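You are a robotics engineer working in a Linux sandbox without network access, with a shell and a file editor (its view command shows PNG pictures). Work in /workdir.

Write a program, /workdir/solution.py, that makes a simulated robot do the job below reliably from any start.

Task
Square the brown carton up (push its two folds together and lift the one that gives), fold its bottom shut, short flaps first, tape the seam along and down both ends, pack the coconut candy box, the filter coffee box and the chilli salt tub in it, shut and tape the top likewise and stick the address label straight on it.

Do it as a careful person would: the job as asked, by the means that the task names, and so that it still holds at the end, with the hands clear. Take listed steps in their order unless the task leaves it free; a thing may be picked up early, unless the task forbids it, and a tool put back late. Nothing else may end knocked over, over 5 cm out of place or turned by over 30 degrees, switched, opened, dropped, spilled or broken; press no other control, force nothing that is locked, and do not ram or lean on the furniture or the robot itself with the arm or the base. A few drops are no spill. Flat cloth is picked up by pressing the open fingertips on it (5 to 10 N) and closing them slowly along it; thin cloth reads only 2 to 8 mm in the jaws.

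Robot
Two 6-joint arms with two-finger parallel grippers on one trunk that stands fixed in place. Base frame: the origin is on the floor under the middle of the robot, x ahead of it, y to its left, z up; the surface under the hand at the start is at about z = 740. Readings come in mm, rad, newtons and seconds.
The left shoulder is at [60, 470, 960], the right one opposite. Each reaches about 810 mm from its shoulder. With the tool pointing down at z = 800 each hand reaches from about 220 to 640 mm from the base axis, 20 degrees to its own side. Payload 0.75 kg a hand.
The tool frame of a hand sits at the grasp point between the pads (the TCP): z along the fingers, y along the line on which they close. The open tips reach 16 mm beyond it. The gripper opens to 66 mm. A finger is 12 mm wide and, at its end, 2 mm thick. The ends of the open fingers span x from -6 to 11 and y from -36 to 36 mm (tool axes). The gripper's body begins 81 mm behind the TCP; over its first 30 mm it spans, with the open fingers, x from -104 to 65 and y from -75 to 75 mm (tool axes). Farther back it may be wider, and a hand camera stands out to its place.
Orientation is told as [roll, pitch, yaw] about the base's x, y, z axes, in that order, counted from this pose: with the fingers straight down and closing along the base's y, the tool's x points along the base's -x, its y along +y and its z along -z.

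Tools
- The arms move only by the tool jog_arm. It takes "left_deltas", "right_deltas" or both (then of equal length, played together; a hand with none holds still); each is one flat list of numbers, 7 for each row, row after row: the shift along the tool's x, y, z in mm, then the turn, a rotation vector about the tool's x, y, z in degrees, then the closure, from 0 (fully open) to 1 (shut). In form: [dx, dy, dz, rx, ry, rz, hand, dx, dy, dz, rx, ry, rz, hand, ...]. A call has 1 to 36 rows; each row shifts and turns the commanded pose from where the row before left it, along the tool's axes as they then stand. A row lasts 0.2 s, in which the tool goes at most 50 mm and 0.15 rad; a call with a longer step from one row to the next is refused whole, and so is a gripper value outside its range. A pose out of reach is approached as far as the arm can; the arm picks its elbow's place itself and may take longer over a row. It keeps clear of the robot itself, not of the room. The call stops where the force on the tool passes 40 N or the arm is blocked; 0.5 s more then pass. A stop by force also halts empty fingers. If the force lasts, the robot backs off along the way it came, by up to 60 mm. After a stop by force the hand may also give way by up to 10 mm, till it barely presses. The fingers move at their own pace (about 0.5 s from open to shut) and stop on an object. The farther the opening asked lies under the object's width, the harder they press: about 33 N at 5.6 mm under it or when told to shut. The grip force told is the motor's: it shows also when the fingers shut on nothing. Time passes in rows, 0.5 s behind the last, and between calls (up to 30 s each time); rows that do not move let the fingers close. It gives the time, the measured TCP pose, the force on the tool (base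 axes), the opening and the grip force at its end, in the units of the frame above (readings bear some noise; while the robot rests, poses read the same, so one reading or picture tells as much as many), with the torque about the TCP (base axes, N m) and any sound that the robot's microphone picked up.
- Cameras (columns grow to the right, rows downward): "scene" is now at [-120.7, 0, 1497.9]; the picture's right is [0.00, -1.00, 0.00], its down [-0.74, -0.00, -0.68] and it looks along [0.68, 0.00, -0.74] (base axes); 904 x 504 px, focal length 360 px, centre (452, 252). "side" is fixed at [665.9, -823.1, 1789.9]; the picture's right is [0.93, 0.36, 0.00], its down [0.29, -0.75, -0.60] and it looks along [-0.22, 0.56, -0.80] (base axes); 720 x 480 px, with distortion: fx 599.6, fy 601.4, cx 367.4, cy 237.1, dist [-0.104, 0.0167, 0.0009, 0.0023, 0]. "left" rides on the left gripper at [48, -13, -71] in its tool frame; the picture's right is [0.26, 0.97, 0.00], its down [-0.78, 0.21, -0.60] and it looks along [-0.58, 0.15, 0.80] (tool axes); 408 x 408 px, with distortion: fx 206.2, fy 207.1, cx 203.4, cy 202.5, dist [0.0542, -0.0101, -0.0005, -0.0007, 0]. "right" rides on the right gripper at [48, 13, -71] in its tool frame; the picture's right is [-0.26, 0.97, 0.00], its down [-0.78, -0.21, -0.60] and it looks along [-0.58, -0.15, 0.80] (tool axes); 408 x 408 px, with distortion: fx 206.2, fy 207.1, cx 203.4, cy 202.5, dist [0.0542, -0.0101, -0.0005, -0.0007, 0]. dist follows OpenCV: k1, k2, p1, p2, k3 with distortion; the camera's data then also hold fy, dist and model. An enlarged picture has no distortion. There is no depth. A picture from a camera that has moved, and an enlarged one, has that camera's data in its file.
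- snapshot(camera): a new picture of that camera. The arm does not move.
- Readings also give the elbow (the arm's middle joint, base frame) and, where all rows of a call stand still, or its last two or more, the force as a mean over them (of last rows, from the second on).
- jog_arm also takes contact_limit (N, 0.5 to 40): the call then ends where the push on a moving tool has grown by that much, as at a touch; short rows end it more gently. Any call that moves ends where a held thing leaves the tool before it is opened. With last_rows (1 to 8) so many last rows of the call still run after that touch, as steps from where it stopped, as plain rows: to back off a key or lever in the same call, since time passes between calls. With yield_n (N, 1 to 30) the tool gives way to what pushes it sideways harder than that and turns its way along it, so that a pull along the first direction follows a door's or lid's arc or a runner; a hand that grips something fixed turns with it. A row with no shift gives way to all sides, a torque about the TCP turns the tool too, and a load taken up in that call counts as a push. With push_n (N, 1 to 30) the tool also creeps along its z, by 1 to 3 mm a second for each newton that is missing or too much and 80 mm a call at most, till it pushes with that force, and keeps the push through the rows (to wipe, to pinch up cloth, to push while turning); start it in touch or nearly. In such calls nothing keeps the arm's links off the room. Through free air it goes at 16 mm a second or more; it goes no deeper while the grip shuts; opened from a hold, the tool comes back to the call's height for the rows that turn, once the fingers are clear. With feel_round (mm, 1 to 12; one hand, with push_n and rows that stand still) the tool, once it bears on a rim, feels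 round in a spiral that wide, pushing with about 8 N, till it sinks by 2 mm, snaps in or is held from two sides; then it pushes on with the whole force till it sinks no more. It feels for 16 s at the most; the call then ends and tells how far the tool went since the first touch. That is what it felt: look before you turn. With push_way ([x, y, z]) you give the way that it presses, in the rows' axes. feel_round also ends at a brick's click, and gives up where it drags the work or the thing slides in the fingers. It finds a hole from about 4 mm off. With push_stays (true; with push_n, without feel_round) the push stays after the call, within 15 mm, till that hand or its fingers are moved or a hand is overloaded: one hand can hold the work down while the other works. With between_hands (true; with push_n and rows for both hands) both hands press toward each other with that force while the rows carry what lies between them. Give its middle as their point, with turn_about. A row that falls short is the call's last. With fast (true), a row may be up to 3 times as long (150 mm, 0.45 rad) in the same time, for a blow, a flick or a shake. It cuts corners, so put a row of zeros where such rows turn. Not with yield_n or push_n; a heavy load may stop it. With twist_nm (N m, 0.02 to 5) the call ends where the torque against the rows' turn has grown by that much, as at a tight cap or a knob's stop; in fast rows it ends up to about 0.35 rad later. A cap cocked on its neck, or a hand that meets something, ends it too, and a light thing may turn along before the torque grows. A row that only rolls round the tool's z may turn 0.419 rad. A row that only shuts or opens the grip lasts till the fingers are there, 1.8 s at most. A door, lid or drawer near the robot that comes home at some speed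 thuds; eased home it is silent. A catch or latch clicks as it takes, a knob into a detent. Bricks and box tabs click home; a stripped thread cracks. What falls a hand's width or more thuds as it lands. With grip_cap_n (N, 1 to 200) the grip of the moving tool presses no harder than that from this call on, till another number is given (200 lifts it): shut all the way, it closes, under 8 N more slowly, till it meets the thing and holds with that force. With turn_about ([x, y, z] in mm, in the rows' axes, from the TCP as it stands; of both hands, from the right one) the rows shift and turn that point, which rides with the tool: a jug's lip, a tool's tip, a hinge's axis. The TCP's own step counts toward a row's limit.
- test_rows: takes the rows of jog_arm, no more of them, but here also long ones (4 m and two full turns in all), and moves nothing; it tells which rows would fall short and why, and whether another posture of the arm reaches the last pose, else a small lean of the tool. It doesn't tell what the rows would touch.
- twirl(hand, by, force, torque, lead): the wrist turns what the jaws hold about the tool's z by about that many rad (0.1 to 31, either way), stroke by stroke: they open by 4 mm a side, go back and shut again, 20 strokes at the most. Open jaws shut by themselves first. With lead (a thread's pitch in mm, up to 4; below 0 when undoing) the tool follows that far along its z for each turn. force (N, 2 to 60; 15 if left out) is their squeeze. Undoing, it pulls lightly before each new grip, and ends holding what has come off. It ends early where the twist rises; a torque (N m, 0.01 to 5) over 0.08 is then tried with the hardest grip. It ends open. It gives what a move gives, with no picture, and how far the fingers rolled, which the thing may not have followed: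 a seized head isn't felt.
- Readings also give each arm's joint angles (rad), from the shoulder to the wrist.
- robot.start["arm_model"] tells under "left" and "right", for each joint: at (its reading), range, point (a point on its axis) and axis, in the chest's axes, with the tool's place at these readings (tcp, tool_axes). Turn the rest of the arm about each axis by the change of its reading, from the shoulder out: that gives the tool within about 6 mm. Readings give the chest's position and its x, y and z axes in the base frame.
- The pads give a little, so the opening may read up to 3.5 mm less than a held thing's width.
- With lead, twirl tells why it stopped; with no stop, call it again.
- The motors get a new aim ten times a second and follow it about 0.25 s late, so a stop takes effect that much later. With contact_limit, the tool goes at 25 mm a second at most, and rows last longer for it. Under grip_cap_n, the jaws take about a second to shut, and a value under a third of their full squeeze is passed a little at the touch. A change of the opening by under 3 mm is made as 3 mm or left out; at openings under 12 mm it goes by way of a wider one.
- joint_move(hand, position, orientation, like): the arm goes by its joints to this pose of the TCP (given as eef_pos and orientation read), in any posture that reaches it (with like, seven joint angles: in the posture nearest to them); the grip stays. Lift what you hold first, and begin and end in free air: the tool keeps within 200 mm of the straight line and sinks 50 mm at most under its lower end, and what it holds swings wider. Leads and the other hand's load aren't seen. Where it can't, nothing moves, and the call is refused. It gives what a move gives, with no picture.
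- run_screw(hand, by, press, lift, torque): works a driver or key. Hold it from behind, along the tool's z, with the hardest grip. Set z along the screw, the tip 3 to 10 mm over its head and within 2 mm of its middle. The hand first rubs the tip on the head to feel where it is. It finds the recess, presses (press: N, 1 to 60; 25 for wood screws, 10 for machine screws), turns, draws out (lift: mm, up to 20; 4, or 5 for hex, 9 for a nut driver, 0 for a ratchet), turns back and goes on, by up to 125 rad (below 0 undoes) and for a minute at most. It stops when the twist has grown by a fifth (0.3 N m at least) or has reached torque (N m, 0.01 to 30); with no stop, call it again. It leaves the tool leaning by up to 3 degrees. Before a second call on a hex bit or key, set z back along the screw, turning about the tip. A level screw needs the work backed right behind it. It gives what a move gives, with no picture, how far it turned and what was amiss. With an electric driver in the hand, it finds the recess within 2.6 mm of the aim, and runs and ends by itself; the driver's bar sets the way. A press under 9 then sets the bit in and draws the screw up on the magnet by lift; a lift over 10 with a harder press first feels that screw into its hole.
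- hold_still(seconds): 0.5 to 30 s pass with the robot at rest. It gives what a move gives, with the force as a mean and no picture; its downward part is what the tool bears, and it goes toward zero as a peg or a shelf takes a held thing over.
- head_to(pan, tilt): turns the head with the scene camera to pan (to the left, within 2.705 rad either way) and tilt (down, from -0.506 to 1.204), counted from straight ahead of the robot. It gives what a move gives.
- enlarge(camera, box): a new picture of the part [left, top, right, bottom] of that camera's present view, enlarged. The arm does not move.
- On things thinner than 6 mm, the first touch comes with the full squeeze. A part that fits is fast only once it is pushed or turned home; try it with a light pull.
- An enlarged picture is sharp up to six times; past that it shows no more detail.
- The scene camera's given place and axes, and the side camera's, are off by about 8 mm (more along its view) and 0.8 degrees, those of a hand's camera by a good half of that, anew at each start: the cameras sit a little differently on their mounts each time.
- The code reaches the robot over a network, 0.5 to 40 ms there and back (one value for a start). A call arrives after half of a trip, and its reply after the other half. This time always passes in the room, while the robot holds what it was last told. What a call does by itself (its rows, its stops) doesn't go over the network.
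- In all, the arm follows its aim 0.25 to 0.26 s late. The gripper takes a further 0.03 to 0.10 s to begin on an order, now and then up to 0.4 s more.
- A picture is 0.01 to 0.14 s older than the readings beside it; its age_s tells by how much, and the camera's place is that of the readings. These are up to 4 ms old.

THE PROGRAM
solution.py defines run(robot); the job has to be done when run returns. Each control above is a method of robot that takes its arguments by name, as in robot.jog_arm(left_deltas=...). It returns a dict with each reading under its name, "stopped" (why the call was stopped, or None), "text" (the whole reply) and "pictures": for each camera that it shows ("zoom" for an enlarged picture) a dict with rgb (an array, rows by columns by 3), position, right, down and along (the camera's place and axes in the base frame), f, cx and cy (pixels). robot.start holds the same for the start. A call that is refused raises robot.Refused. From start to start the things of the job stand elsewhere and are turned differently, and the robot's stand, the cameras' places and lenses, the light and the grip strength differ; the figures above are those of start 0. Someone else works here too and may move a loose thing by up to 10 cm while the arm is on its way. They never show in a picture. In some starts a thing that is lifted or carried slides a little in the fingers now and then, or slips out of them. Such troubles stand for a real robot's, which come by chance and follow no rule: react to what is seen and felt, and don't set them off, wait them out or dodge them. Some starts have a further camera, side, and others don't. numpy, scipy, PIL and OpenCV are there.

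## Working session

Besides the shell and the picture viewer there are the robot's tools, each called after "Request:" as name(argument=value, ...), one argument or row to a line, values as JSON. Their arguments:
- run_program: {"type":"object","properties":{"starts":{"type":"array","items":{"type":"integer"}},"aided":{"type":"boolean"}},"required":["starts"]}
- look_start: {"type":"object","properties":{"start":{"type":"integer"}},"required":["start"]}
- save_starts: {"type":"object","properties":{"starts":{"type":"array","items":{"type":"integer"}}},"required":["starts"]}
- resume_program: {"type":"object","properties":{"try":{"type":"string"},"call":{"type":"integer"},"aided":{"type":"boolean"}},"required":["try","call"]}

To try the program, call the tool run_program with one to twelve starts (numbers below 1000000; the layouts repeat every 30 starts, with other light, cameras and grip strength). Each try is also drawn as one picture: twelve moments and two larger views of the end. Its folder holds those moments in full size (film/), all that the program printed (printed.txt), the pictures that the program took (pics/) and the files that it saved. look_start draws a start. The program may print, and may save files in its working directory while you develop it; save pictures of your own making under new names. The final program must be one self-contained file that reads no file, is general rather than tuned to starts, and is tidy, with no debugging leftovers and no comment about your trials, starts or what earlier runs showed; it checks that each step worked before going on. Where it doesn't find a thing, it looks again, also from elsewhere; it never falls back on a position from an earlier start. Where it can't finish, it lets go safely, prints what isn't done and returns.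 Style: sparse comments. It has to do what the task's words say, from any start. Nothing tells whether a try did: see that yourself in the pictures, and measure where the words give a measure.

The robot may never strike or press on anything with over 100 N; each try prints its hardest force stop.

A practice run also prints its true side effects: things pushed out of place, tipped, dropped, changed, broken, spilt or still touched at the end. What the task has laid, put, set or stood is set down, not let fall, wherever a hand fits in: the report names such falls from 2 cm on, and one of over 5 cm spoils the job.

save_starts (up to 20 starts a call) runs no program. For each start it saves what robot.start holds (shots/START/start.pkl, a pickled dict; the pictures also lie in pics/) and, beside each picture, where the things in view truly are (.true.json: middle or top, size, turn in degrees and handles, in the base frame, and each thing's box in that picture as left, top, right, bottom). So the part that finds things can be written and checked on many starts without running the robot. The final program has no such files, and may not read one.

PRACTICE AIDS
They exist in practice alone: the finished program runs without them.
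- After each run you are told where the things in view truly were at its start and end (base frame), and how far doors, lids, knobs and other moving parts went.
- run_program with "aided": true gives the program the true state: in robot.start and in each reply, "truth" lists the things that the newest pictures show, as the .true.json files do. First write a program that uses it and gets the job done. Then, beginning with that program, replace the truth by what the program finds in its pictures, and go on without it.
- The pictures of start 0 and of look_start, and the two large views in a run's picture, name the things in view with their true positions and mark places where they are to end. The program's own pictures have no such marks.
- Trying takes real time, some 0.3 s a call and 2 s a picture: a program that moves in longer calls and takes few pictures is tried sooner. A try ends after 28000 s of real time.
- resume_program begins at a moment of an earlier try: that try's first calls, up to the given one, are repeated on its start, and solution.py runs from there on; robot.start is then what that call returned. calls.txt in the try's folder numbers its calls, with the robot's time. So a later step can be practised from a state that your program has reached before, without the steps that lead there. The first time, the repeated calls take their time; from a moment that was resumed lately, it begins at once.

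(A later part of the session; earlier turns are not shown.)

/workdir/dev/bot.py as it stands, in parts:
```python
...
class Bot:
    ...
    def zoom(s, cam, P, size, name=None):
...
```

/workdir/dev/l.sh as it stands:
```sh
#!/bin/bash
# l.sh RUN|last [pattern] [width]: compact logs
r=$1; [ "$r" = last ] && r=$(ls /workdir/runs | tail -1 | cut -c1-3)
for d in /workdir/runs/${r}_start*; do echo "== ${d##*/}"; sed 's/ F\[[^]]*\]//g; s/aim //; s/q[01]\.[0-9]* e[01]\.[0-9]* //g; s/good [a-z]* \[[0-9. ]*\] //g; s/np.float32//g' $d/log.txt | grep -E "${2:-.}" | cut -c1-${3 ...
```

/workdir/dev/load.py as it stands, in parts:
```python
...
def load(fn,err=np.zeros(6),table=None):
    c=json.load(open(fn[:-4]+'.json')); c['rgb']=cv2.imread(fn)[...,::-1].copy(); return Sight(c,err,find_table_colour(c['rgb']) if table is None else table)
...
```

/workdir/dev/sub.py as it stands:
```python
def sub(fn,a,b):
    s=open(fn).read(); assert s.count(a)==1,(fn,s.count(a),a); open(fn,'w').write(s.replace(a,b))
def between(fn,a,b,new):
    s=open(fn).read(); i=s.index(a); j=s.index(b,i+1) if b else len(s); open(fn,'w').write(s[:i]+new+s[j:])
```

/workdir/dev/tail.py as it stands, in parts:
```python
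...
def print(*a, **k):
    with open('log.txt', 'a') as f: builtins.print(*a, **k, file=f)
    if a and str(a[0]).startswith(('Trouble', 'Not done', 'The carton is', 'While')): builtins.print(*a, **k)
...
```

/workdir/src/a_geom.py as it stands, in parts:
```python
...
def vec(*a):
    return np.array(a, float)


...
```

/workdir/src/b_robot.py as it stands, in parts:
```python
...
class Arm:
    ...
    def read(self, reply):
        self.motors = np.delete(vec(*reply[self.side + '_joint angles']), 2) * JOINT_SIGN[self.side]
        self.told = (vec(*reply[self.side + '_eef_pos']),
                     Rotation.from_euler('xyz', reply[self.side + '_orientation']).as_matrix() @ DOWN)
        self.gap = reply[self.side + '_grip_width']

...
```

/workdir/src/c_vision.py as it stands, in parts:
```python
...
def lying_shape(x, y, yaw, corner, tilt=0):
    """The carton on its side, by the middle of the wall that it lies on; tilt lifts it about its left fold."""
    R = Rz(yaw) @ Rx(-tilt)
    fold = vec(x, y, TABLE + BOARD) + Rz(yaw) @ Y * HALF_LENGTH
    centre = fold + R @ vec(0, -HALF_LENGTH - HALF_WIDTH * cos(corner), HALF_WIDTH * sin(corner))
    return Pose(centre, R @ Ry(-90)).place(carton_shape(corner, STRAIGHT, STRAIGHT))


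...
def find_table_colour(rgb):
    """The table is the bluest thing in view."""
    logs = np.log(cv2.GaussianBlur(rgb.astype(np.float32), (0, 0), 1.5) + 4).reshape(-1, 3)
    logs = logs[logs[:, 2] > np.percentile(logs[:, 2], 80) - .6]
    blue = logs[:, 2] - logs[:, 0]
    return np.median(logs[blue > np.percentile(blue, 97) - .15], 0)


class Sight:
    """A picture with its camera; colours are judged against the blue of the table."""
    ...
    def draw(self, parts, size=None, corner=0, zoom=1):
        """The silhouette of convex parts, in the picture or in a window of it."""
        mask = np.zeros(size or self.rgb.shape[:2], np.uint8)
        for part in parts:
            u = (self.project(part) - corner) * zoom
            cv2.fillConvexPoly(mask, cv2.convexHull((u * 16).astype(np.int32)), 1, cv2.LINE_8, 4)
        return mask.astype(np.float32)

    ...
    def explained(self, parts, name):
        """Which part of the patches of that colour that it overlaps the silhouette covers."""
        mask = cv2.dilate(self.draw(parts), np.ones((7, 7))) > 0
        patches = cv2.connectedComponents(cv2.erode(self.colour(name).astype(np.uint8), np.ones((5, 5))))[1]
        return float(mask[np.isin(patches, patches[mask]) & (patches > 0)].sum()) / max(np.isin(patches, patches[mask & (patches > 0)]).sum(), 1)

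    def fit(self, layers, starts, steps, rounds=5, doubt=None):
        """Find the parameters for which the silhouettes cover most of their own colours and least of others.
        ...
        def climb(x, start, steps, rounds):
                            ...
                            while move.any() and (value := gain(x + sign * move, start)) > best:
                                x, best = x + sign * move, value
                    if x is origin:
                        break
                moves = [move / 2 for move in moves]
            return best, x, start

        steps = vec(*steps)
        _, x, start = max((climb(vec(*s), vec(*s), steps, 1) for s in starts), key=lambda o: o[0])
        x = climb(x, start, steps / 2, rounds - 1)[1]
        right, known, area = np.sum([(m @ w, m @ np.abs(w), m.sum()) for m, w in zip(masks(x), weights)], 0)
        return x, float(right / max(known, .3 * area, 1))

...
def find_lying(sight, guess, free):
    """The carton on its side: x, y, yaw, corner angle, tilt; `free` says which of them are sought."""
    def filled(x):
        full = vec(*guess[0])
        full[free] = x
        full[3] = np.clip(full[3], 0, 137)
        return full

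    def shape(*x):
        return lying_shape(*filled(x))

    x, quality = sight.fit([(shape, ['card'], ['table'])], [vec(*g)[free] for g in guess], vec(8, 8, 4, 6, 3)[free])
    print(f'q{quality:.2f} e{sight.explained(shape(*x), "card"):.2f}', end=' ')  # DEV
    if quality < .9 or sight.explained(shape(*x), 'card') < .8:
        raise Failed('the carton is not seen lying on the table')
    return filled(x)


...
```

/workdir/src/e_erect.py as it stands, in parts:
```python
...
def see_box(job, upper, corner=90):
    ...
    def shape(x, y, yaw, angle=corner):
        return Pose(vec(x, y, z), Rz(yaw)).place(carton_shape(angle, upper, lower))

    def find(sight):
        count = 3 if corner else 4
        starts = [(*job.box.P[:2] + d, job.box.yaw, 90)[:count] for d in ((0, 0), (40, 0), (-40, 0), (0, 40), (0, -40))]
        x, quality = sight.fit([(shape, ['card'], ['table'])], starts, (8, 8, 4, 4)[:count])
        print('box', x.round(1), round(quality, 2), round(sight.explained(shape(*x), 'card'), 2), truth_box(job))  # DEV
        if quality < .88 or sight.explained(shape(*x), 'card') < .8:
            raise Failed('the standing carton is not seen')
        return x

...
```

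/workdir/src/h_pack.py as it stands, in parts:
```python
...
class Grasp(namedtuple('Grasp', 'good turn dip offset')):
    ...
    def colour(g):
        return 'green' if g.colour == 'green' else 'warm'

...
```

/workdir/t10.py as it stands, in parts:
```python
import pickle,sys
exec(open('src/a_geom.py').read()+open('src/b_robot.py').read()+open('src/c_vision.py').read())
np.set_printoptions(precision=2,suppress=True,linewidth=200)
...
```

```bash
cd /workdir; for s in 13 14; do echo == $s; sed 's/q[01]\.[0-9]* e[01]\.[0-9]* /&/g; s/good [a-z]* \[[0-9. ]*\] //g; s/np.float32//g' runs/086_start$s/log.txt | grep -v '^Trouble\|^box' | cut -c1-230 | head -42; done
```

```text
== 13
q0.99 e1.00 errors candy [-6.4 -0.4] 1.0 salt [-5.5 -1.2] -34.0 coffee [-5.7 -1.5] 0.0 tape [-4.7 2.3] -0.8 label [-7.8 -2.3] 0.2 work [365 -220 740]
edge 234.0
MARK survey 51 t 54
goal [355 -160 740] [13, 12]
q0.99 e1.00 flat [311.3 -171.8 -1 2 0] | true [317.0, -172.0, 742.0] -1.0 tilt 0 wall 2.0
q0.99 e1.00 settled [6.036 12.71] l [-2 4 -1] F[-4 11 19] w0 r [-5 -2 -1] F[-3 -2 20] w0
q0.99 e1.00 flat [357.3 -161.9 0 2 0] | true [362.0, -162.0, 742.0] 0.0 tilt 0 wall 2.0
q0.99 e1.00 q0.99 e1.00 touch right [752.7 749.7 746.9 745.4 742.7 742.3 742.6 742.1] aim 735.5; touch left [750.2 747 743.8 740 737.3 736.2 735.1 734.9 735.1] aim 732.0; cal 29 0.6 [2.6 -3.5 -6.2] [0.5 -0.3 0.5 -1.9 0.3 2.7] [0.5
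q1.00 e1.00 pushed l [1 -1 -1] F[4 4 11] w0 r [-2 1 1] F[-3 -10 1] w0
sweep 0 l [1 -1 -1] F[-1 17 12] w0 r [-2 -1 -1] F[1 -16 -3] w0
q1.00 e1.00 lying [360.1 -161.5 0.2 11.6 -0.4] | true [363.0, -161.0, 742.0] 0.0 tilt 0 wall 11.6
top l [1 -2 0] F[3 0 9] w0 r [-2 2 -1] F[0 -3 -5] w0 | true [365.0, -164.0, 743.0] 1.0 tilt 0 wall 68.9
q0.99 e1.00 lying [360.6 -161.5 1.2 21.5 0] | true [365.0, -162.0, 742.0] 1.0 tilt 0 wall 22.1
q0.99 e1.00 lying [360.6 -162 1.2 21.5 0] | true [365.0, -162.0, 742.0] 1.0 tilt 0 wall 22.1
q0.99 e1.00 lying [360.6 -162 1.2 21.5 0] | true [365.0, -162.0, 742.0] 1.0 tilt 0 wall 22.1
half l [3 -2 1] F[-2 10 8] w40 r [1 -1 1] F[0 -6 -1] w39 | true [366.0, -164.0, 742.0] 1.0 tilt 0 wall 63.0
risen l [-5 -2 -6] F[9 -10 -11] w40 r [-4 5 0] F[-7 -4 16] w50 | true [362.0, -164.0, 745.0] 3.0 tilt 2 wall 94.8
upright l [1 0 -2] F[6 -8 -6] w40 r [-4 4 -3] F[-4 -3 15] w53 | true [362.0, -164.0, 742.0] 3.0 tilt 0 wall 102.2
past l [7 -1 -16] F[2 1 -5] w40 r [-4 5 -4] F[-1 0 9] w55
q1.00 e0.97 lying [358.6 -163.5 2.8 115 0] | true [362.0, -164.0, 742.0] 3.0 tilt 0 wall 115.5
over l [6 -1 -14] F[1 -1 -3] w40 r [2 -1 2] F[-6 -8 12] w61 | true [369.0, -159.0, 742.0] 2.0 tilt 0 wall 135.0
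q0.95 e0.95 lying [343.1 -179.5 92.8 31 0] | true [365.0, -162.0, 742.0] 2.0 tilt 0 wall 92.0
  FAILED call 136 t 162 l [6 -1 -13] F[2 0 -1] w40 r [-1 1 -1] F[-1 1 -4] w61 | true [365 -159 824] 2.0 tilt 0 wall 92.0 bot [0, 0, 0, 0] top [0, 0, 1, 0] ['square:1092']
q0.95 e0.96 lying [342.6 -179 93 33.4 0] | true [365.0, -162.0, 742.0] 2.0 tilt 0 wall 92.0
q0.95 e0.96 lying [342.6 -180 93 30.4 0] | true [365.0, -162.0, 742.0] 2.0 tilt 0 wall 92.0
  FAILED call 145 t 166 l [5 -1 -12] F[2 0 -1] w40 r [1 1 -12] F[0 2 -5] w61 | true [365 -159 824] 2.0 tilt 0 wall 92.0 bot [0, 0, 0, 0] top [0, 0, 1, 0] ['square:1069', 'enter:403', 'enter:330']
q0.95 e0.96 lying [342.6 -180 93 31.5 0] | true [365.0, -162.0, 742.0] 2.0 tilt 0 wall 92.0
q0.95 e0.96 lying [342.6 -180.5 93.2 29.6 0] | true [365.0, -162.0, 742.0] 2.0 tilt 0 wall 92.0
  FAILED call 152 t 166 l [5 -1 -12] F[2 0 -1] w40 r [1 1 -12] F[0 2 -5] w61 | true [365 -159 824] 2.0 tilt 0 wall 92.0 bot [0, 0, 0, 0] top [0, 0, 1, 0] ['square:1069', 'enter:403', 'enter:330']
Not done: squaring the carton up, standing it bottom up, folding the bottom shut, taping the bottom, turning the carton upright, packing the goods, folding the top shut, taping the top, sticking the label on.
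== 14
q0.99 e1.00 errors candy [-0.8 2.5] -0.5 salt [-1.2 2.5] -5.0 coffee [-2.1 1.9] 0.0 tape [3.9 3.2] 0.0 label [-1.9 3] 0.4 work [365 -220 740]
edge 239.1
MARK survey 51 t 56
goal [375 -90 740] [19, 13]
q1.00 e1.00 flat [400.8 -66.6 0.2 2 0] | true [400.0, -70.0, 742.0] 0.0 tilt 0 wall 2.0
q1.00 e1.00 settled [6.674 12.07] l [-4 2 0] F[-3 4 19] w0 r [-3 -2 0] F[-3 -2 19] w0
q1.00 e1.00 flat [378.7 -88.9 0.5 2 0] | true [378.0, -92.0, 742.0] 0.0 tilt 0 wall 2.0
q1.00 e1.00 q1.00 e1.00 touch right [751.5 749.3 745.7 743.4 742.8 742.5 742.9] aim 738.0; touch left [751.4 747.6 745.9 742 738.6 738.7 738.7 737.6] aim 734.5; cal 29 0.61 [-5.6 -2.7 10.6] [-1.2 0.1 0.2 3.6 0.1 0.5] [-0.7 -0.7 -0
q1.00 e1.00 pushed l [2 1 1] F[-5 18 14] w0 r [-1 2 2] F[-1 -9 1] w0
sweep 0 l [2 0 1] F[-2 20 14] w0 r [4 1 2] F[-3 -18 -1] w0
q1.00 e1.00 lying [380.2 -87.3 0.5 12.5 0] | true [378.0, -90.0, 742.0] 0.0 tilt 0 wall 13.0
top l [3 0 1] F[0 8 13] w0 r [0 4 1] F[-3 -4 -2] w0 | true [379.0, -93.0, 744.0] 1.0 tilt 0 wall 68.4
q1.00 e1.00 lying [379.7 -87.8 1 21.5 0] | true [379.0, -91.0, 742.0] 1.0 tilt 0 wall 21.9
q0.99 e1.00 lying [379.7 -88.3 0.8 22.2 0] | true [379.0, -91.0, 742.0] 1.0 tilt 0 wall 21.9
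q0.99 e1.00 lying [380.2 -88.3 0.8 22.2 0] | true [379.0, -91.0, 742.0] 1.0 tilt 0 wall 21.9
half l [3 1 1] F[-3 10 9] w40 r [-1 0 0] F[-3 -5 -3] w39 | true [380.0, -92.0, 742.0] 1.0 tilt 0 wall 62.8
risen l [-2 1 -8] F[9 -6 -12] w40 r [-3 3 -1] F[-4 -5 16] w54 | true [376.0, -92.0, 744.0] 3.0 tilt 1 wall 92.2
upright l [-1 1 -2] F[7 -7 -6] w40 r [-4 4 -2] F[-4 -3 15] w55 | true [377.0, -92.0, 742.0] 3.0 tilt 0 wall 100.7
past l [6 -2 -16] F[1 -1 -4] w40 r [-5 6 -3] F[-5 -2 10] w57
q1.00 e1.00 lying [377.2 -87.3 2.8 112.8 0] | true [377.0, -92.0, 742.0] 3.0 tilt 0 wall 113.6
over l [6 -1 -13] F[2 0 -2] w40 r [1 0 0] F[-4 -8 10] w60 | true [383.0, -91.0, 742.0] 2.0 tilt 0 wall 135.0
q0.96 e1.00 lying [361.7 -101.8 93.2 24.2 0] | true [380.0, -92.0, 742.0] 2.0 tilt 0 wall 92.0
  FAILED call 135 t 160 l [5 -1 -12] F[2 1 -1] w40 r [0 1 -1] F[7 4 0] w63 | true [380 -89 824] 2.0 tilt 0 wall 92.0 bot [0, 0, 0, 0] top [0, 0, 0, 0] ['square:1092']
q0.96 e1.00 lying [360.7 -101.3 93.2 24.5 0] | true [380.0, -92.0, 742.0] 2.0 tilt 0 wall 92.0
q0.96 e1.00 lying [361.7 -100.8 93.2 24.5 0] | true [380.0, -92.0, 742.0] 2.0 tilt 0 wall 92.0
  FAILED call 147 t 171 l [-4 -1 -2] F[-4 20 0] w40 r [2 1 -7] F[4 2 3] w63 | true [308 -109 786] 1.0 tilt 0 wall 31.8 bot [1, -1, 1, 1] top [0, 0, 0, 0] ['square:1069', 'enter:403', 'enter:330']
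q0.96 e0.91 lying [305.2 -102.8 90 95 0] | true [310.0, -38.0, 742.0] 0.0 tilt 0 wall 43.7
MARK square_up 155 t 177
q0.96 e0.91 lying [306.2 -102.8 90.2 95.4 0] | true [310.0, -38.0, 742.0] 0.0 tilt 0 wall 43.7
  FAILED call 157 t 177 l [3 -1 -5] F[4 0 4] w40 r [2 1 -8] F[3 1 2] w63 | true [309 -96 800] 0.0 tilt 0 wall 43.7 bot [1, -1, 1, 1] top [0, 0, 0, 0] ['enter:403', 'enter:330']
q0.96 e0.91 lying [306.2 -102.8 90 95 0] | true [310.0, -38.0, 742.0] 0.0 tilt 0 wall 43.7
  FAILED call 162 t 177 l [3 -1 -5] F[4 0 4] w40 r [2 1 -8] F[3 1 2] w63 | true [309 -96 800] 0.0 tilt 0 wall 43.7 bot [1, -1, 1, 1] top [0, 0, 0, 0] ['enter:403', 'enter:330']
q0.96 e0.91 lying [305.2 -102.8 90.5 95 0] | true [310.0, -38.0, 742.0] 0.0 tilt 0 wall 43.7
  FAILED call 167 t 177 l [3 -1 -5] F[4 0 4] w40 r [2 1 -8] F[3 1 2] w63 | true [309 -96 800] 0.0 tilt 0 wall 43.7 bot [1, -1, 1, 1] top [0, 0, 0, 0] ['enter:403', 'enter:330']
Not done: standing it bottom up, folding the bottom shut, taping the bottom, turning the carton upright, packing the goods, folding the top shut, taping the top, sticking the label on.
```

```bash
cd /workdir && ls runs/086_start13/pics | tail -24 | tr '\n' ' '; sed -n 128,138p runs/086_start13/calls.txt | cut -c1-150; cat dev/caltest.py | head -30
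```

```text
163_zoom.json 163_zoom.png 164_scene.json 164_scene.png 165_scene.json 165_scene.png 166_zoom.json 166_zoom.png 167_zoom.json 167_zoom.png 168_zoom.json 168_zoom.png 169_scene.json 169_scene.png 170_zoom.json 170_zoom.png 171_scene.json 171_scene.png 172_scene.json 172_scene.png 173_zoom.json 173_zoom.png 174_zoom.json 174_zoom.png 128 146.8 s enlarge
129 147.1 s snapshot
130 148.8 s jog_arm
131 157.3 s hold_still
132 157.3 s snapshot
133 159.1 s jog_arm
134 161.6 s jog_arm
135 161.6 s enlarge
136 162.0 s snapshot
137 162.0 s snapshot
138 162.0 s enlarge
import sys, glob, json
src=''.join(open(f).read() for f in sorted(glob.glob('/workdir/src/[a-z]_*.py')))
exec('\n'.join(l if not l.endswith('# DEV') else '' for l in src.split('\n')))
from PIL import Image
np.set_printoptions(linewidth=200,suppress=True)
def test(run,reaches):
    rig=Rig.__new__(Rig); rig.arms=[]; rig.camera_error=np.zeros(6); rig.wide=type('D',(),{'correct':lambda *a:0})()
    for side in('left','right'):
        a=Arm.__new__(Arm); a.rig,a.side,a.zero,a.mount,a.point=rig,side,np.zeros(6),ZERO,TIP; a.goal=Way(gap=OPEN); a.plan=np.r_[PARKED,RESTING]; rig.arms.append(a)
    rig.left,rig.right=rig.arms; job=Job(rig)
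    fs=sorted(glob.glob(f'/workdir/runs/{run}/pics/*zoom.png'))[:16]; shots=[]
    for i,f in enumerate(fs):
        arm=rig.arms[i//8]; q=vec(*SHOWING[i%8])*JOINT_SIGN[arm.side]
        pic=json.load(open(f[:-3]+'json')); pic['rgb']=np.array(Image.open(f).convert('RGB'))
        shots.append((arm,q+lag(arm.side,q,np.zeros(6)),66,Sight(pic,np.zeros(6))))
    out=[]
    for reach in reaches:
        job.sightings=[]
        for arm,motors,gap,sight in shots:
            sight.correct(rig.camera_error)
            job.sightings+=[(arm.side,motors,gap,dict(sight.picture,rgb=None),*tip) for tip in sight.fingertips(arm.way_at(motors+arm.zero).opened(gap),reach)]
        s=adjust(job); out.append(f"{[sum(x[0]==a.side for x in job.sightings) for a in rig.arms]} {s:.1f}")
    print(run,*out,rig.camera_error[:3].round(),*[(a.zero/DEG).round(1) for a in rig.arms])
for run in sys.argv[1:]:
    test(run,(70,20,6))
```

```bash
cd /workdir && cat > dev/off.py <<'E'
"""Offline helpers: exec(open('dev/off.py').read())"""
import sys, glob, json, pickle
src=''.join(open(f).read() for f in sorted(glob.glob('/workdir/src/[a-z]_*.py')))
exec('\n'.join(l if not l.endswith('# DEV') else '' for l in src.split('\n')))
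from PIL import Image
np.set_printoptions(linewidth=200,suppress=True,precision=2)
def rigstate(run):
    out=[]
    with open(f'/workdir/runs/{run}/state2.pkl','rb') as f:
        while True:
            try: out.append(pickle.load(f)[2])
            except EOFError: return out
def sight_of(run,name):
    st=rigstate(run)[-1][1]
    f=f'/workdir/runs/{run}/pics/{name}.png'
    pic=json.load(open(f[:-3]+'json')); pic['rgb']=np.array(Image.open(f).convert('RGB'))
    return Sight(pic,st['camera_error'],st['table_colour'])
def overlay(s,shapes,out):
    a=s.rgb.copy(); b=np.zeros_like(a)
    for n,c in (('table',(0,0,160)),('card',(200,150,60)),('red',(255,0,0)),('green',(0,255,0)),('white',(255,255,255))): b[s.colour(n)]=c
    for sh,c in zip(shapes,((0,255,0),(255,0,255),(0,255,255))):
        cs=cv2.findContours(s.draw(sh).astype(np.uint8),cv2.RETR_LIST,cv2.CHAIN_APPROX_NONE)[0]
        for im in (a,b): cv2.drawContours(im,cs,-1,c,1)
    im=np.hstack([a,b]); im=cv2.resize(im,None,fx=1400/im.shape[1],fy=1400/im.shape[1],interpolation=cv2.INTER_AREA); Image.fromarray(im).save(out)
E
ls runs/086_start13/pics/*zoom.png | tail -12 | tr '\n' ' '; cat > /tmp/a.py <<'E'
exec(open('/workdir/dev/off.py').read())
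fs=sorted(glob.glob('/workdir/runs/086_start13/pics/*zoom.png'))
for f in fs[-12:]:
    s=sight_of('086_start13',f.split('/')[-1][:-4]); print(f[-12:],s.origin,s.focal)
E
python3 /tmp/a.py
```

```text
runs/086_start13/pics/146_zoom.png runs/086_start13/pics/154_zoom.png runs/086_start13/pics/157_zoom.png runs/086_start13/pics/158_zoom.png runs/086_start13/pics/161_zoom.png runs/086_start13/pics/163_zoom.png runs/086_start13/pics/166_zoom.png runs/086_start13/pics/167_zoom.png runs/086_start13/pics/168_zoom.png runs/086_start13/pics/170_zoom.png runs/086_start13/pics/173_zoom.png runs/086_start13/pics/174_zoom.png 146_zoom.png [-122.25   -6.73 1499.9 ] 1025.8
154_zoom.png [-122.15   -6.93 1499.9 ] 1025.7
157_zoom.png [-122.15   -6.93 1499.9 ] 1006.9
158_zoom.png [ 166.86 -774.58 1477.44] 970.0
161_zoom.png [-122.15   -6.93 1499.9 ] 1013.1
163_zoom.png [-122.15   -6.93 1499.9 ] 1013.1
166_zoom.png [-122.15   -6.93 1499.9 ] 1006.9
167_zoom.png [ 166.86 -774.58 1477.44] 970.0
168_zoom.png [-122.15   -6.93 1499.9 ] 1013.1
170_zoom.png [-122.15   -6.93 1499.9 ] 1013.1
173_zoom.png [-122.15   -6.93 1499.9 ] 1006.9
174_zoom.png [ 166.86 -774.58 1477.44] 970.0
```

```bash
cd /workdir && cat > /tmp/a.py <<'E'
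exec(open('/workdir/dev/off.py').read())
s=sight_of('086_start13','154_zoom')
overlay(s,[lying_shape(360.6,-162,2,92),lying_shape(343.1,-179.5,92.8,31)],'/tmp/o.png')
for c in (25,45,75,90,105):
    x,q=s.fit([(lambda *x: lying_shape(*x[:3],np.clip(x[3],0,137)),['card'],['table'])],[vec(358.6,-163.5,2.8,c)],(8,8,4,6))
    m=s.draw(lying_shape(*x)); print(c,x,q,(m*s.colour('card')).sum()-(m*s.colour('table')).sum(),s.explained(lying_shape(*x),'card'))
E
python3 /tmp/a.py
```

```text
25 [ 341.1  -180.     92.8    28.75] 0.9540297985076904 111074.0 0.9537521511638013
45 [ 340.6 -180.    92.8   30. ] 0.9492625594139099 111124.0 0.9551080362264676
75 [ 360.6  -162.5     1.55   92.62] 0.9949524402618408 113613.0 0.948980478731726
90 [ 359.6  -161.5     1.8    92.25] 0.9938223958015442 113698.0 0.9482243120621621
105 [ 360.6  -177.      1.05   98.62] 0.9819537401199341 110794.0 0.9471117909851027
```

View /tmp/o.png

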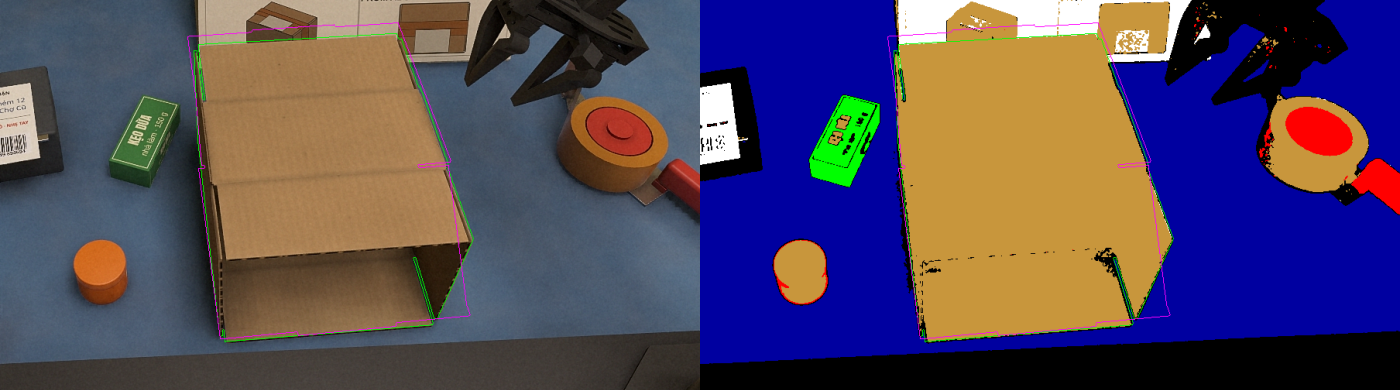

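```bash
cd /workdir && python3 - <<'E'
import sys; sys.path.insert(0,'dev')
from sub import *
sub('src/c_vision.py',"""        _, x, start = max((climb(vec(*s), vec(*s), steps, 1) for s in starts), key=lambda o: o[0])
        x = climb(x, start, steps / 2, rounds - 1)[1]
""","""        rough = sorted((climb(vec(*s), vec(*s), steps, 1) for s in starts), key=lambda o: -o[0])
        x = max((climb(x, start, steps / 2, rounds - 1) for _, x, start in rough[:3]), key=lambda o: o[0])[1]
""")
sub('src/c_vision.py',"""    x, quality = sight.fit([(shape, ['card'], ['table'])], [vec(*g)[free] for g in guess], vec(8, 8, 4, 6, 3)[free])
""","""    x, quality = sight.fit([(shape, ['card'], ['table'])], [vec(*g)[free] for g in guess], vec(8, 8, 4, 6, 3)[free],
                           doubt=vec(30, 30, 4, 90, 90)[free])
""")
sub('src/e_erect.py',"starts, (8, 8, 4, 4)[:count])","starts, (8, 8, 4, 4)[:count], doubt=vec(40, 40, 5, 9)[:count])")
E
cat > /tmp/a.py <<'E'
exec(open('/workdir/dev/off.py').read())
import time
s=sight_of('086_start13','154_zoom'); t=time.time()
print(find_lying(s,[np.r_[358.6,-163.5,2.8,c,0] for c in (25,45,75,90,105)],[0,1,2,3]),time.time()-t)
E
python3 /tmp/a.py; dev/l.sh 086 'MARK|FAILED|close|gripped|carried|inside|back|label|STOP|SHORT|refused|^\[' 170 | sed -n '/start11/,/start13/p;/start26/,$p'
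```

```text
[ 360.1  -162.5     1.55   92.62    0.  ] 0.5556685924530029
== 086_start11
errors candy [4.8 -2.9] 0.0 salt [5.6 -4.6] 42.0 coffee [5.7 -3.2] -1.5 tape [-0.6 -6.5] -1.0 label [6.1 -6.6] -0.2 work [406.6 -220 740]
MARK survey 51 t 55
MARK square_up 135 t 161
MARK stand 159 t 192
STOP 184 stopped in row 3 (right hand): the held thing left the tool; the commanded pose is now the measured one
MARK shut 208 t 267
MARK gun 227 t 288
[0.01, 0.0, 0.0, 0.01, 0.02, 0.01, 0.01]
[0.64, 0.64, 0.64, 0.64, 0.62, 0.63, 0.63]
back [-0.5996 -2.224 0] -0.75
[0.68, 0.66, 0.66, 0.65, 0.64, 0.63, 0.64, 0.63, 0.63, 0.64, 0.62, 0.63, 0.64, 0.64, 0.64, 0.63, 0.65]
[0.35, 0.31, 0.27, 0.2]
[0.62, 0.46, 0.39, 0.32]
MARK tape 310 t 388
MARK turn_over 336 t 421
close left green (0, 85, 0) [2.5 -3] 0.0 0.98 | good [2 -4 0] yaw -0 tilt 0
gripped l [-1 0 -4] w49 r [3 -1 -8] w58 | good [2 -5 0] yaw -0 tilt 0
carried l [-1 0 2] w50 r [3 -1 -8] w58 | good [-15 279 -37] yaw 31 tilt 0 | true [409 -216 792] 2.0 tilt 90 wall 91.2 b
close right green (0, 65, 14) [-13.5 2] 0.0 0.81 | good [2 4 0] yaw 0 tilt 0
gripped l [2 -1 -5] w62 r [-3 0 -5] w49 | good [3 5 0] yaw 1 tilt 0
carried l [1 -1 -5] w62 r [-1 0 -2] w49 | good [17 52 -20] yaw 0 tilt 14 | true [409 -216 792] 2.0 tilt 90 wall 91.2 b
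inside green 3854 [5500] | good [17 55 -30] yaw 1 tilt 0
close left card (0, 70, 0) [0.5 3.2] 0.0 0.93 | good [-2 5 0] yaw 48 tilt 0
gripped l [-2 1 -6] w51 r [2 0 -3] w66 | good [-1 7 0] yaw 47 tilt 0
carried l [-3 -2 -1] w51 r [1 0 -4] w66 | good [-10 278 -26] yaw 77 tilt 1 | true [409 -216 792] 2.0 tilt 90 wall 91.2 b
close right card (0, 65, 0) [-1 4.5] 0.0 0.83 | good [-2 4 0] yaw 77 tilt 0
gripped l [2 -1 -5] w66 r [-1 0 -5] w52 | good [-1 4 0] yaw 78 tilt 0
carried l [2 -2 -6] w66 r [-1 2 0] w52 | good [-50 -5 -15] yaw 78 tilt 1 | true [409 -216 792] 2.0 tilt 90 wall 91.2 b
inside card 2343 [5500, 2290] | good [-52 1 -27] yaw 80 tilt 0
close left red (0, 85, 0) [-0.2 3.5] 0.5 0.96 | good [-2 5 0] yaw 1 tilt 0
gripped l [-3 1 -4] w51 r [2 1 -6] w66 | good [-2 5 0] yaw 0 tilt 0
carried l [0 0 -3] w51 r [2 1 -6] w66 | good [-7 281 -33] yaw 31 tilt 1 | true [409 -216 792] 2.0 tilt 90 wall 91.2 b
close right red (0, 65, 0) [-1.8 5] 1.0 0.84 | good [2 4 0] yaw 1 tilt 0
gripped l [1 -1 -5] w64 r [-3 -1 -5] w51 | good [1 4 0] yaw 0 tilt 0
carried l [1 -1 -5] w64 r [0 0 4] w51 | good [36 -6 -16] yaw 0 tilt 1 | true [409 -216 792] 2.0 tilt 90 wall 91.2 b
inside red 6947 [5500, 2290, 4680] | good [35 -5 -28] yaw 2 tilt 4
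MARK pack 489 t 593
MARK shut 535 t 666
  FAILED call 549 t 672 l [5 1 2] w66 r [-1 -1 -1] w0 | true [406 -213 792] 0.0 tilt 90 wall 91.2 bot [90, 90, 90, 90] top [90, 90, 90, 92] ['take_gun:1365', 'search:877'
MARK gun 589 t 719
[0.01, 0.01, 0.01, 0.0, 0.01, 0.02, 0.01]
[0.63, 0.62, 0.62, 0.63, 0.62, 0.62, 0.62]
back [4.038 -0.4102 0] -0.5
[0.69, 0.66, 0.65, 0.64, 0.63, 0.63, 0.62, 0.62, 0.62, 0.61, 0.62, 0.62, 0.63, 0.62, 0.61, 0.62, 0.64]
[0.37, 0.21, 0.2, 0.19]
[0.54, 0.38, 0.36, 0.3]
MARK tape 676 t 824
label share 0.74
pinch l [2 1 12] w0 r [3 -1 -8] w66 | label [2 7 7] yaw 1 tilt 0
held label [1 -1.5 0 22] 0.99
| label [1 1 39] yaw 0 tilt 25
laid l [0 -1 -2] w0 r [0 -1 -4] w36 | label [0 3 8] yaw 2 tilt 4
dab l [0 -2 1] w0 r [0 0 -1] w36 | label [1 3 9] yaw 2 tilt 9
dab l [0 -2 2] w0 r [1 0 1] w36 | label [1 3 9] yaw 0 tilt 9
dab l [0 1 -1] w12 r [0 0 -1] w36 | label [-6 0 -3] yaw 0 tilt 0
wiped l [0 -2 1] w66 r [1 -2 -1] w16 | label [-6 0 -3] yaw 0 tilt 0 | true [404 -210 792] 0.0 tilt 90 
wiped l [0 -2 1] w66 r [1 0 -1] w56 | label [-6 0 -3] yaw 0 tilt 0 | true [404 -210 792] 0.0 tilt 90 
label at [-2.3 -0.1 0] 0.4 | label [-3 2 -3] yaw 2 tilt 0
MARK stick_label 731 t 900
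The carton is packed, taped and labelled.
== 086_start13
== 086_start26
errors candy [-1.2 -0.9] 1.0 salt [-2.9 -1.5] -41.0 coffee [-2.4 -1.6] 0.0 tape [2.3 -2] -0.2 label [-3.2 -0.8] 0.4 work [365 -220 740]
MARK survey 51 t 56
MARK square_up 137 t 163
MARK stand 161 t 194
STOP 186 stopped in row 5 (right hand): the held thing left the tool; the commanded pose is now the measured one
MARK shut 210 t 268
MARK gun 229 t 289
[0.02, 0.03, 0.0, 0.02, 0.01, 0.01, 0.02]
[0.43, 0.44, 0.44, 0.43, 0.44, 0.45, 0.45]
back [-0.3716 -0.5798 0] -0.25
[0.48, 0.46, 0.46, 0.45, 0.44, 0.44, 0.43, 0.43, 0.43, 0.45, 0.44, 0.45, 0.47, 0.46, 0.46, 0.47, 0.47]
[0.36, 0.32, 0.27, 0.26]
[0.61, 0.46, 0.45, 0.41]
MARK tape 312 t 389
MARK turn_over 338 t 422
close left card (0, 85, 0) [7 6] 0.0 0.76 | good [5 2 0] yaw -49 tilt 0
gripped l [0 0 -2] w53 r [3 -1 -8] w58 | good [5 2 0] yaw -49 tilt 0
carried l [-2 0 0] w53 r [3 -1 -7] w58 | good [-34 353 -31] yaw 11 tilt 1 | true [367 -218 792] 1.0 tilt 90 wall 90.6 b
close right card (30, 65, 0) [-5.8 -2] 0.0 0.89 | good [3 2 0] yaw 11 tilt 0
gripped l [2 -1 -7] w66 r [-1 -1 -5] w53 | good [3 3 0] yaw 11 tilt 0
carried l [1 -1 -7] w66 r [0 0 1] w53 | good [-50 -7 -18] yaw -18 tilt 1 | true [367 -218 792] 1.0 tilt 90 wall 90.6 b
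inside card 1973 [2290] | good [-50 -6 -26] yaw -18 tilt 5
close right red (0, 65, 0) [-3.5 -6] -1.0 0.86 | good [3 -3 0] yaw 0 tilt 0
gripped l [1 -1 -7] w66 r [-3 -2 -4] w51 | good [3 1 0] yaw 0 tilt 0
carried l [1 0 -7] w66 r [2 0 4] w51 | good [39 -9 -19] yaw -1 tilt 1 | true [368 -218 792] 0.0 tilt 90 wall 90.6 b
inside red 6199 [2290, 4680] | good [39 -8 -28] yaw -0 tilt 4
close left green (0, 70, 0) [8.5 2] -2.0 0.83 | good [2 3 0] yaw -1 tilt 0
gripped l [-2 0 -5] w50 r [0 0 -4] w64 | good [3 4 0] yaw -1 tilt 0
carried l [-1 -1 -2] w50 r [1 0 -4] w64 | good [18 276 -34] yaw 29 tilt 1 | true [368 -218 792] 0.0 tilt 90 wall 90.6 b
close right green (0, 65, 14) [-16.5 -6.5] -1.5 0.7 | good [4 0 0] yaw 1 tilt 0
  FAILED call 461 t 558 l [2 -2 -6] w62 r [-3 -1 -4] w64 | true [368 -218 792] 0.0 tilt 90 wall 90.6 bot [90, 90, 90, 90] top [1, 0, 0, 0] ['pack_next:1718', 'pick:1649']
close right green (0, 65, 14) [-6.5 -0.8] -1.0 0.79 | good [5 -1 0] yaw 1 tilt 0
gripped l [1 -1 -6] w62 r [-3 -1 -6] w49 | good [5 2 0] yaw 1 tilt 0
carried l [1 -1 -6] w62 r [0 7 6] w49 | good [20 56 -13] yaw 2 tilt 15 | true [368 -218 792] 0.0 tilt 90 wall 90.6 b
inside green 4586 [2290, 4680, 5500] | good [20 60 -30] yaw -0 tilt 0
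MARK pack 492 t 593
MARK shut 538 t 665
MARK gun 557 t 687
[0.01, 0.02, 0.03, 0.02, 0.02, 0.02, 0.03]
[0.47, 0.45, 0.46, 0.46, 0.45, 0.45, 0.47]
back [3.208 -1.116 0] -0.75
[0.49, 0.48, 0.47, 0.47, 0.48, 0.46, 0.45, 0.46, 0.47, 0.46, 0.47, 0.48, 0.48, 0.47, 0.47, 0.48, 0.5]
[0.24, 0.2, 0.22, 0.25]
[0.52, 0.46, 0.4, 0.3]
MARK tape 643 t 790
label share 0.81
pinch l [3 -1 9] w0 r [3 -1 -9] w66 | label [6 1 7] yaw 1 tilt 0
held label [0 -2 0.5 22] 0.99
| label [2 2 36] yaw 0 tilt 25
laid l [2 0 1] w0 r [0 -1 -3] w36 | label [1 7 8] yaw 0 tilt 7
dab l [1 -1 4] w0 r [-1 -1 -2] w36 | label [1 8 9] yaw 0 tilt 10
dab l [2 -1 5] w0 r [0 0 0] w36 | label [2 8 10] yaw 0 tilt 11
dab l [0 -1 -1] w12 r [-1 -1 -2] w36 | label [-2 8 -3] yaw 0 tilt 0
wiped l [3 -3 1] w66 r [1 -1 1] w16 | label [-2 8 -3] yaw 0 tilt 0 | true [367 -216 792] 0.0 tilt 90 
wiped l [3 -3 1] w66 r [0 -1 0] w56 | label [-2 8 -3] yaw 0 tilt 0 | true [367 -216 792] 0.0 tilt 90 
label at [1.7 1.5 0] 1.1 | label [-2 8 -3] yaw 1 tilt 0
MARK stick_label 698 t 866
The carton is packed, taped and labelled.
```

```bash
cd /workdir && sed -n 1363,1366p solution.py; cat > /tmp/a.py <<'E'
exec(open('/workdir/dev/off.py').read())
def near(run,call):
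    # zoom pictures listed with their index among zoom calls
    calls=[l.split() for l in open(f'/workdir/runs/{run}/calls.txt') if l[0].isdigit()]
    z=[int(c[0]) for c in calls if c[-1]=='enlarge']; fs=sorted(glob.glob(f'/workdir/runs/{run}/pics/*zoom.png'),key=lambda f:int(f.split('/')[-1].split('_')[0]))
    return len(z),len(fs),[(c,f.split('/')[-1]) for c,f in zip(z,fs) if abs(c-call)<12]
print(near('086_start11',545)); print(near('086_start26',460))
E
python3 /tmp/a.py
```

```text
    """Lift the gun by its handle; its weight swings it down until it hangs in line with the fingers."""
    rig, right = job.rig, job.right
    gun = search(rig, find_gun, job.gun_home.P)
    right.work_with(ZERO)
(125, 125, [(536, '559_zoom.png'), (538, '561_zoom.png'), (539, '562_zoom.png'), (542, '565_zoom.png'), (547, '570_zoom.png'), (551, '574_zoom.png'), (552, '575_zoom.png')])
(119, 119, [(452, '475_zoom.png'), (454, '477_zoom.png'), (455, '478_zoom.png'), (460, '483_zoom.png'), (463, '486_zoom.png'), (464, '487_zoom.png'), (467, '490_zoom.png'), (469, '492_zoom.png'), (470, '493_zoom.png')])
```

```bash
cd /workdir && cat > /tmp/a.py <<'E'
exec(open('/workdir/dev/off.py').read())
s=sight_of('086_start11','561_zoom'); overlay(s,[],'/tmp/o1.png')
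s=sight_of('086_start11','562_zoom'); overlay(s,[],'/tmp/o2.png')
s=sight_of('086_start26','483_zoom'); s.table_colour=rigstate('086_start26')[-1][3]['table_colour']; overlay(s,[],'/tmp/o3.png')
ims=[Image.open(f'/tmp/o{i}.png') for i in (1,2,3)]; ims[2]=ims[2].resize((800,400))
W=Image.new('RGB',(1400,sum(i.height for i in ims))); y=0
for i in ims: W.paste(i,(0,y)); y+=i.height
W.save('/tmp/o.png')
E
python3 /tmp/a.py
```

```text
(no output)
```

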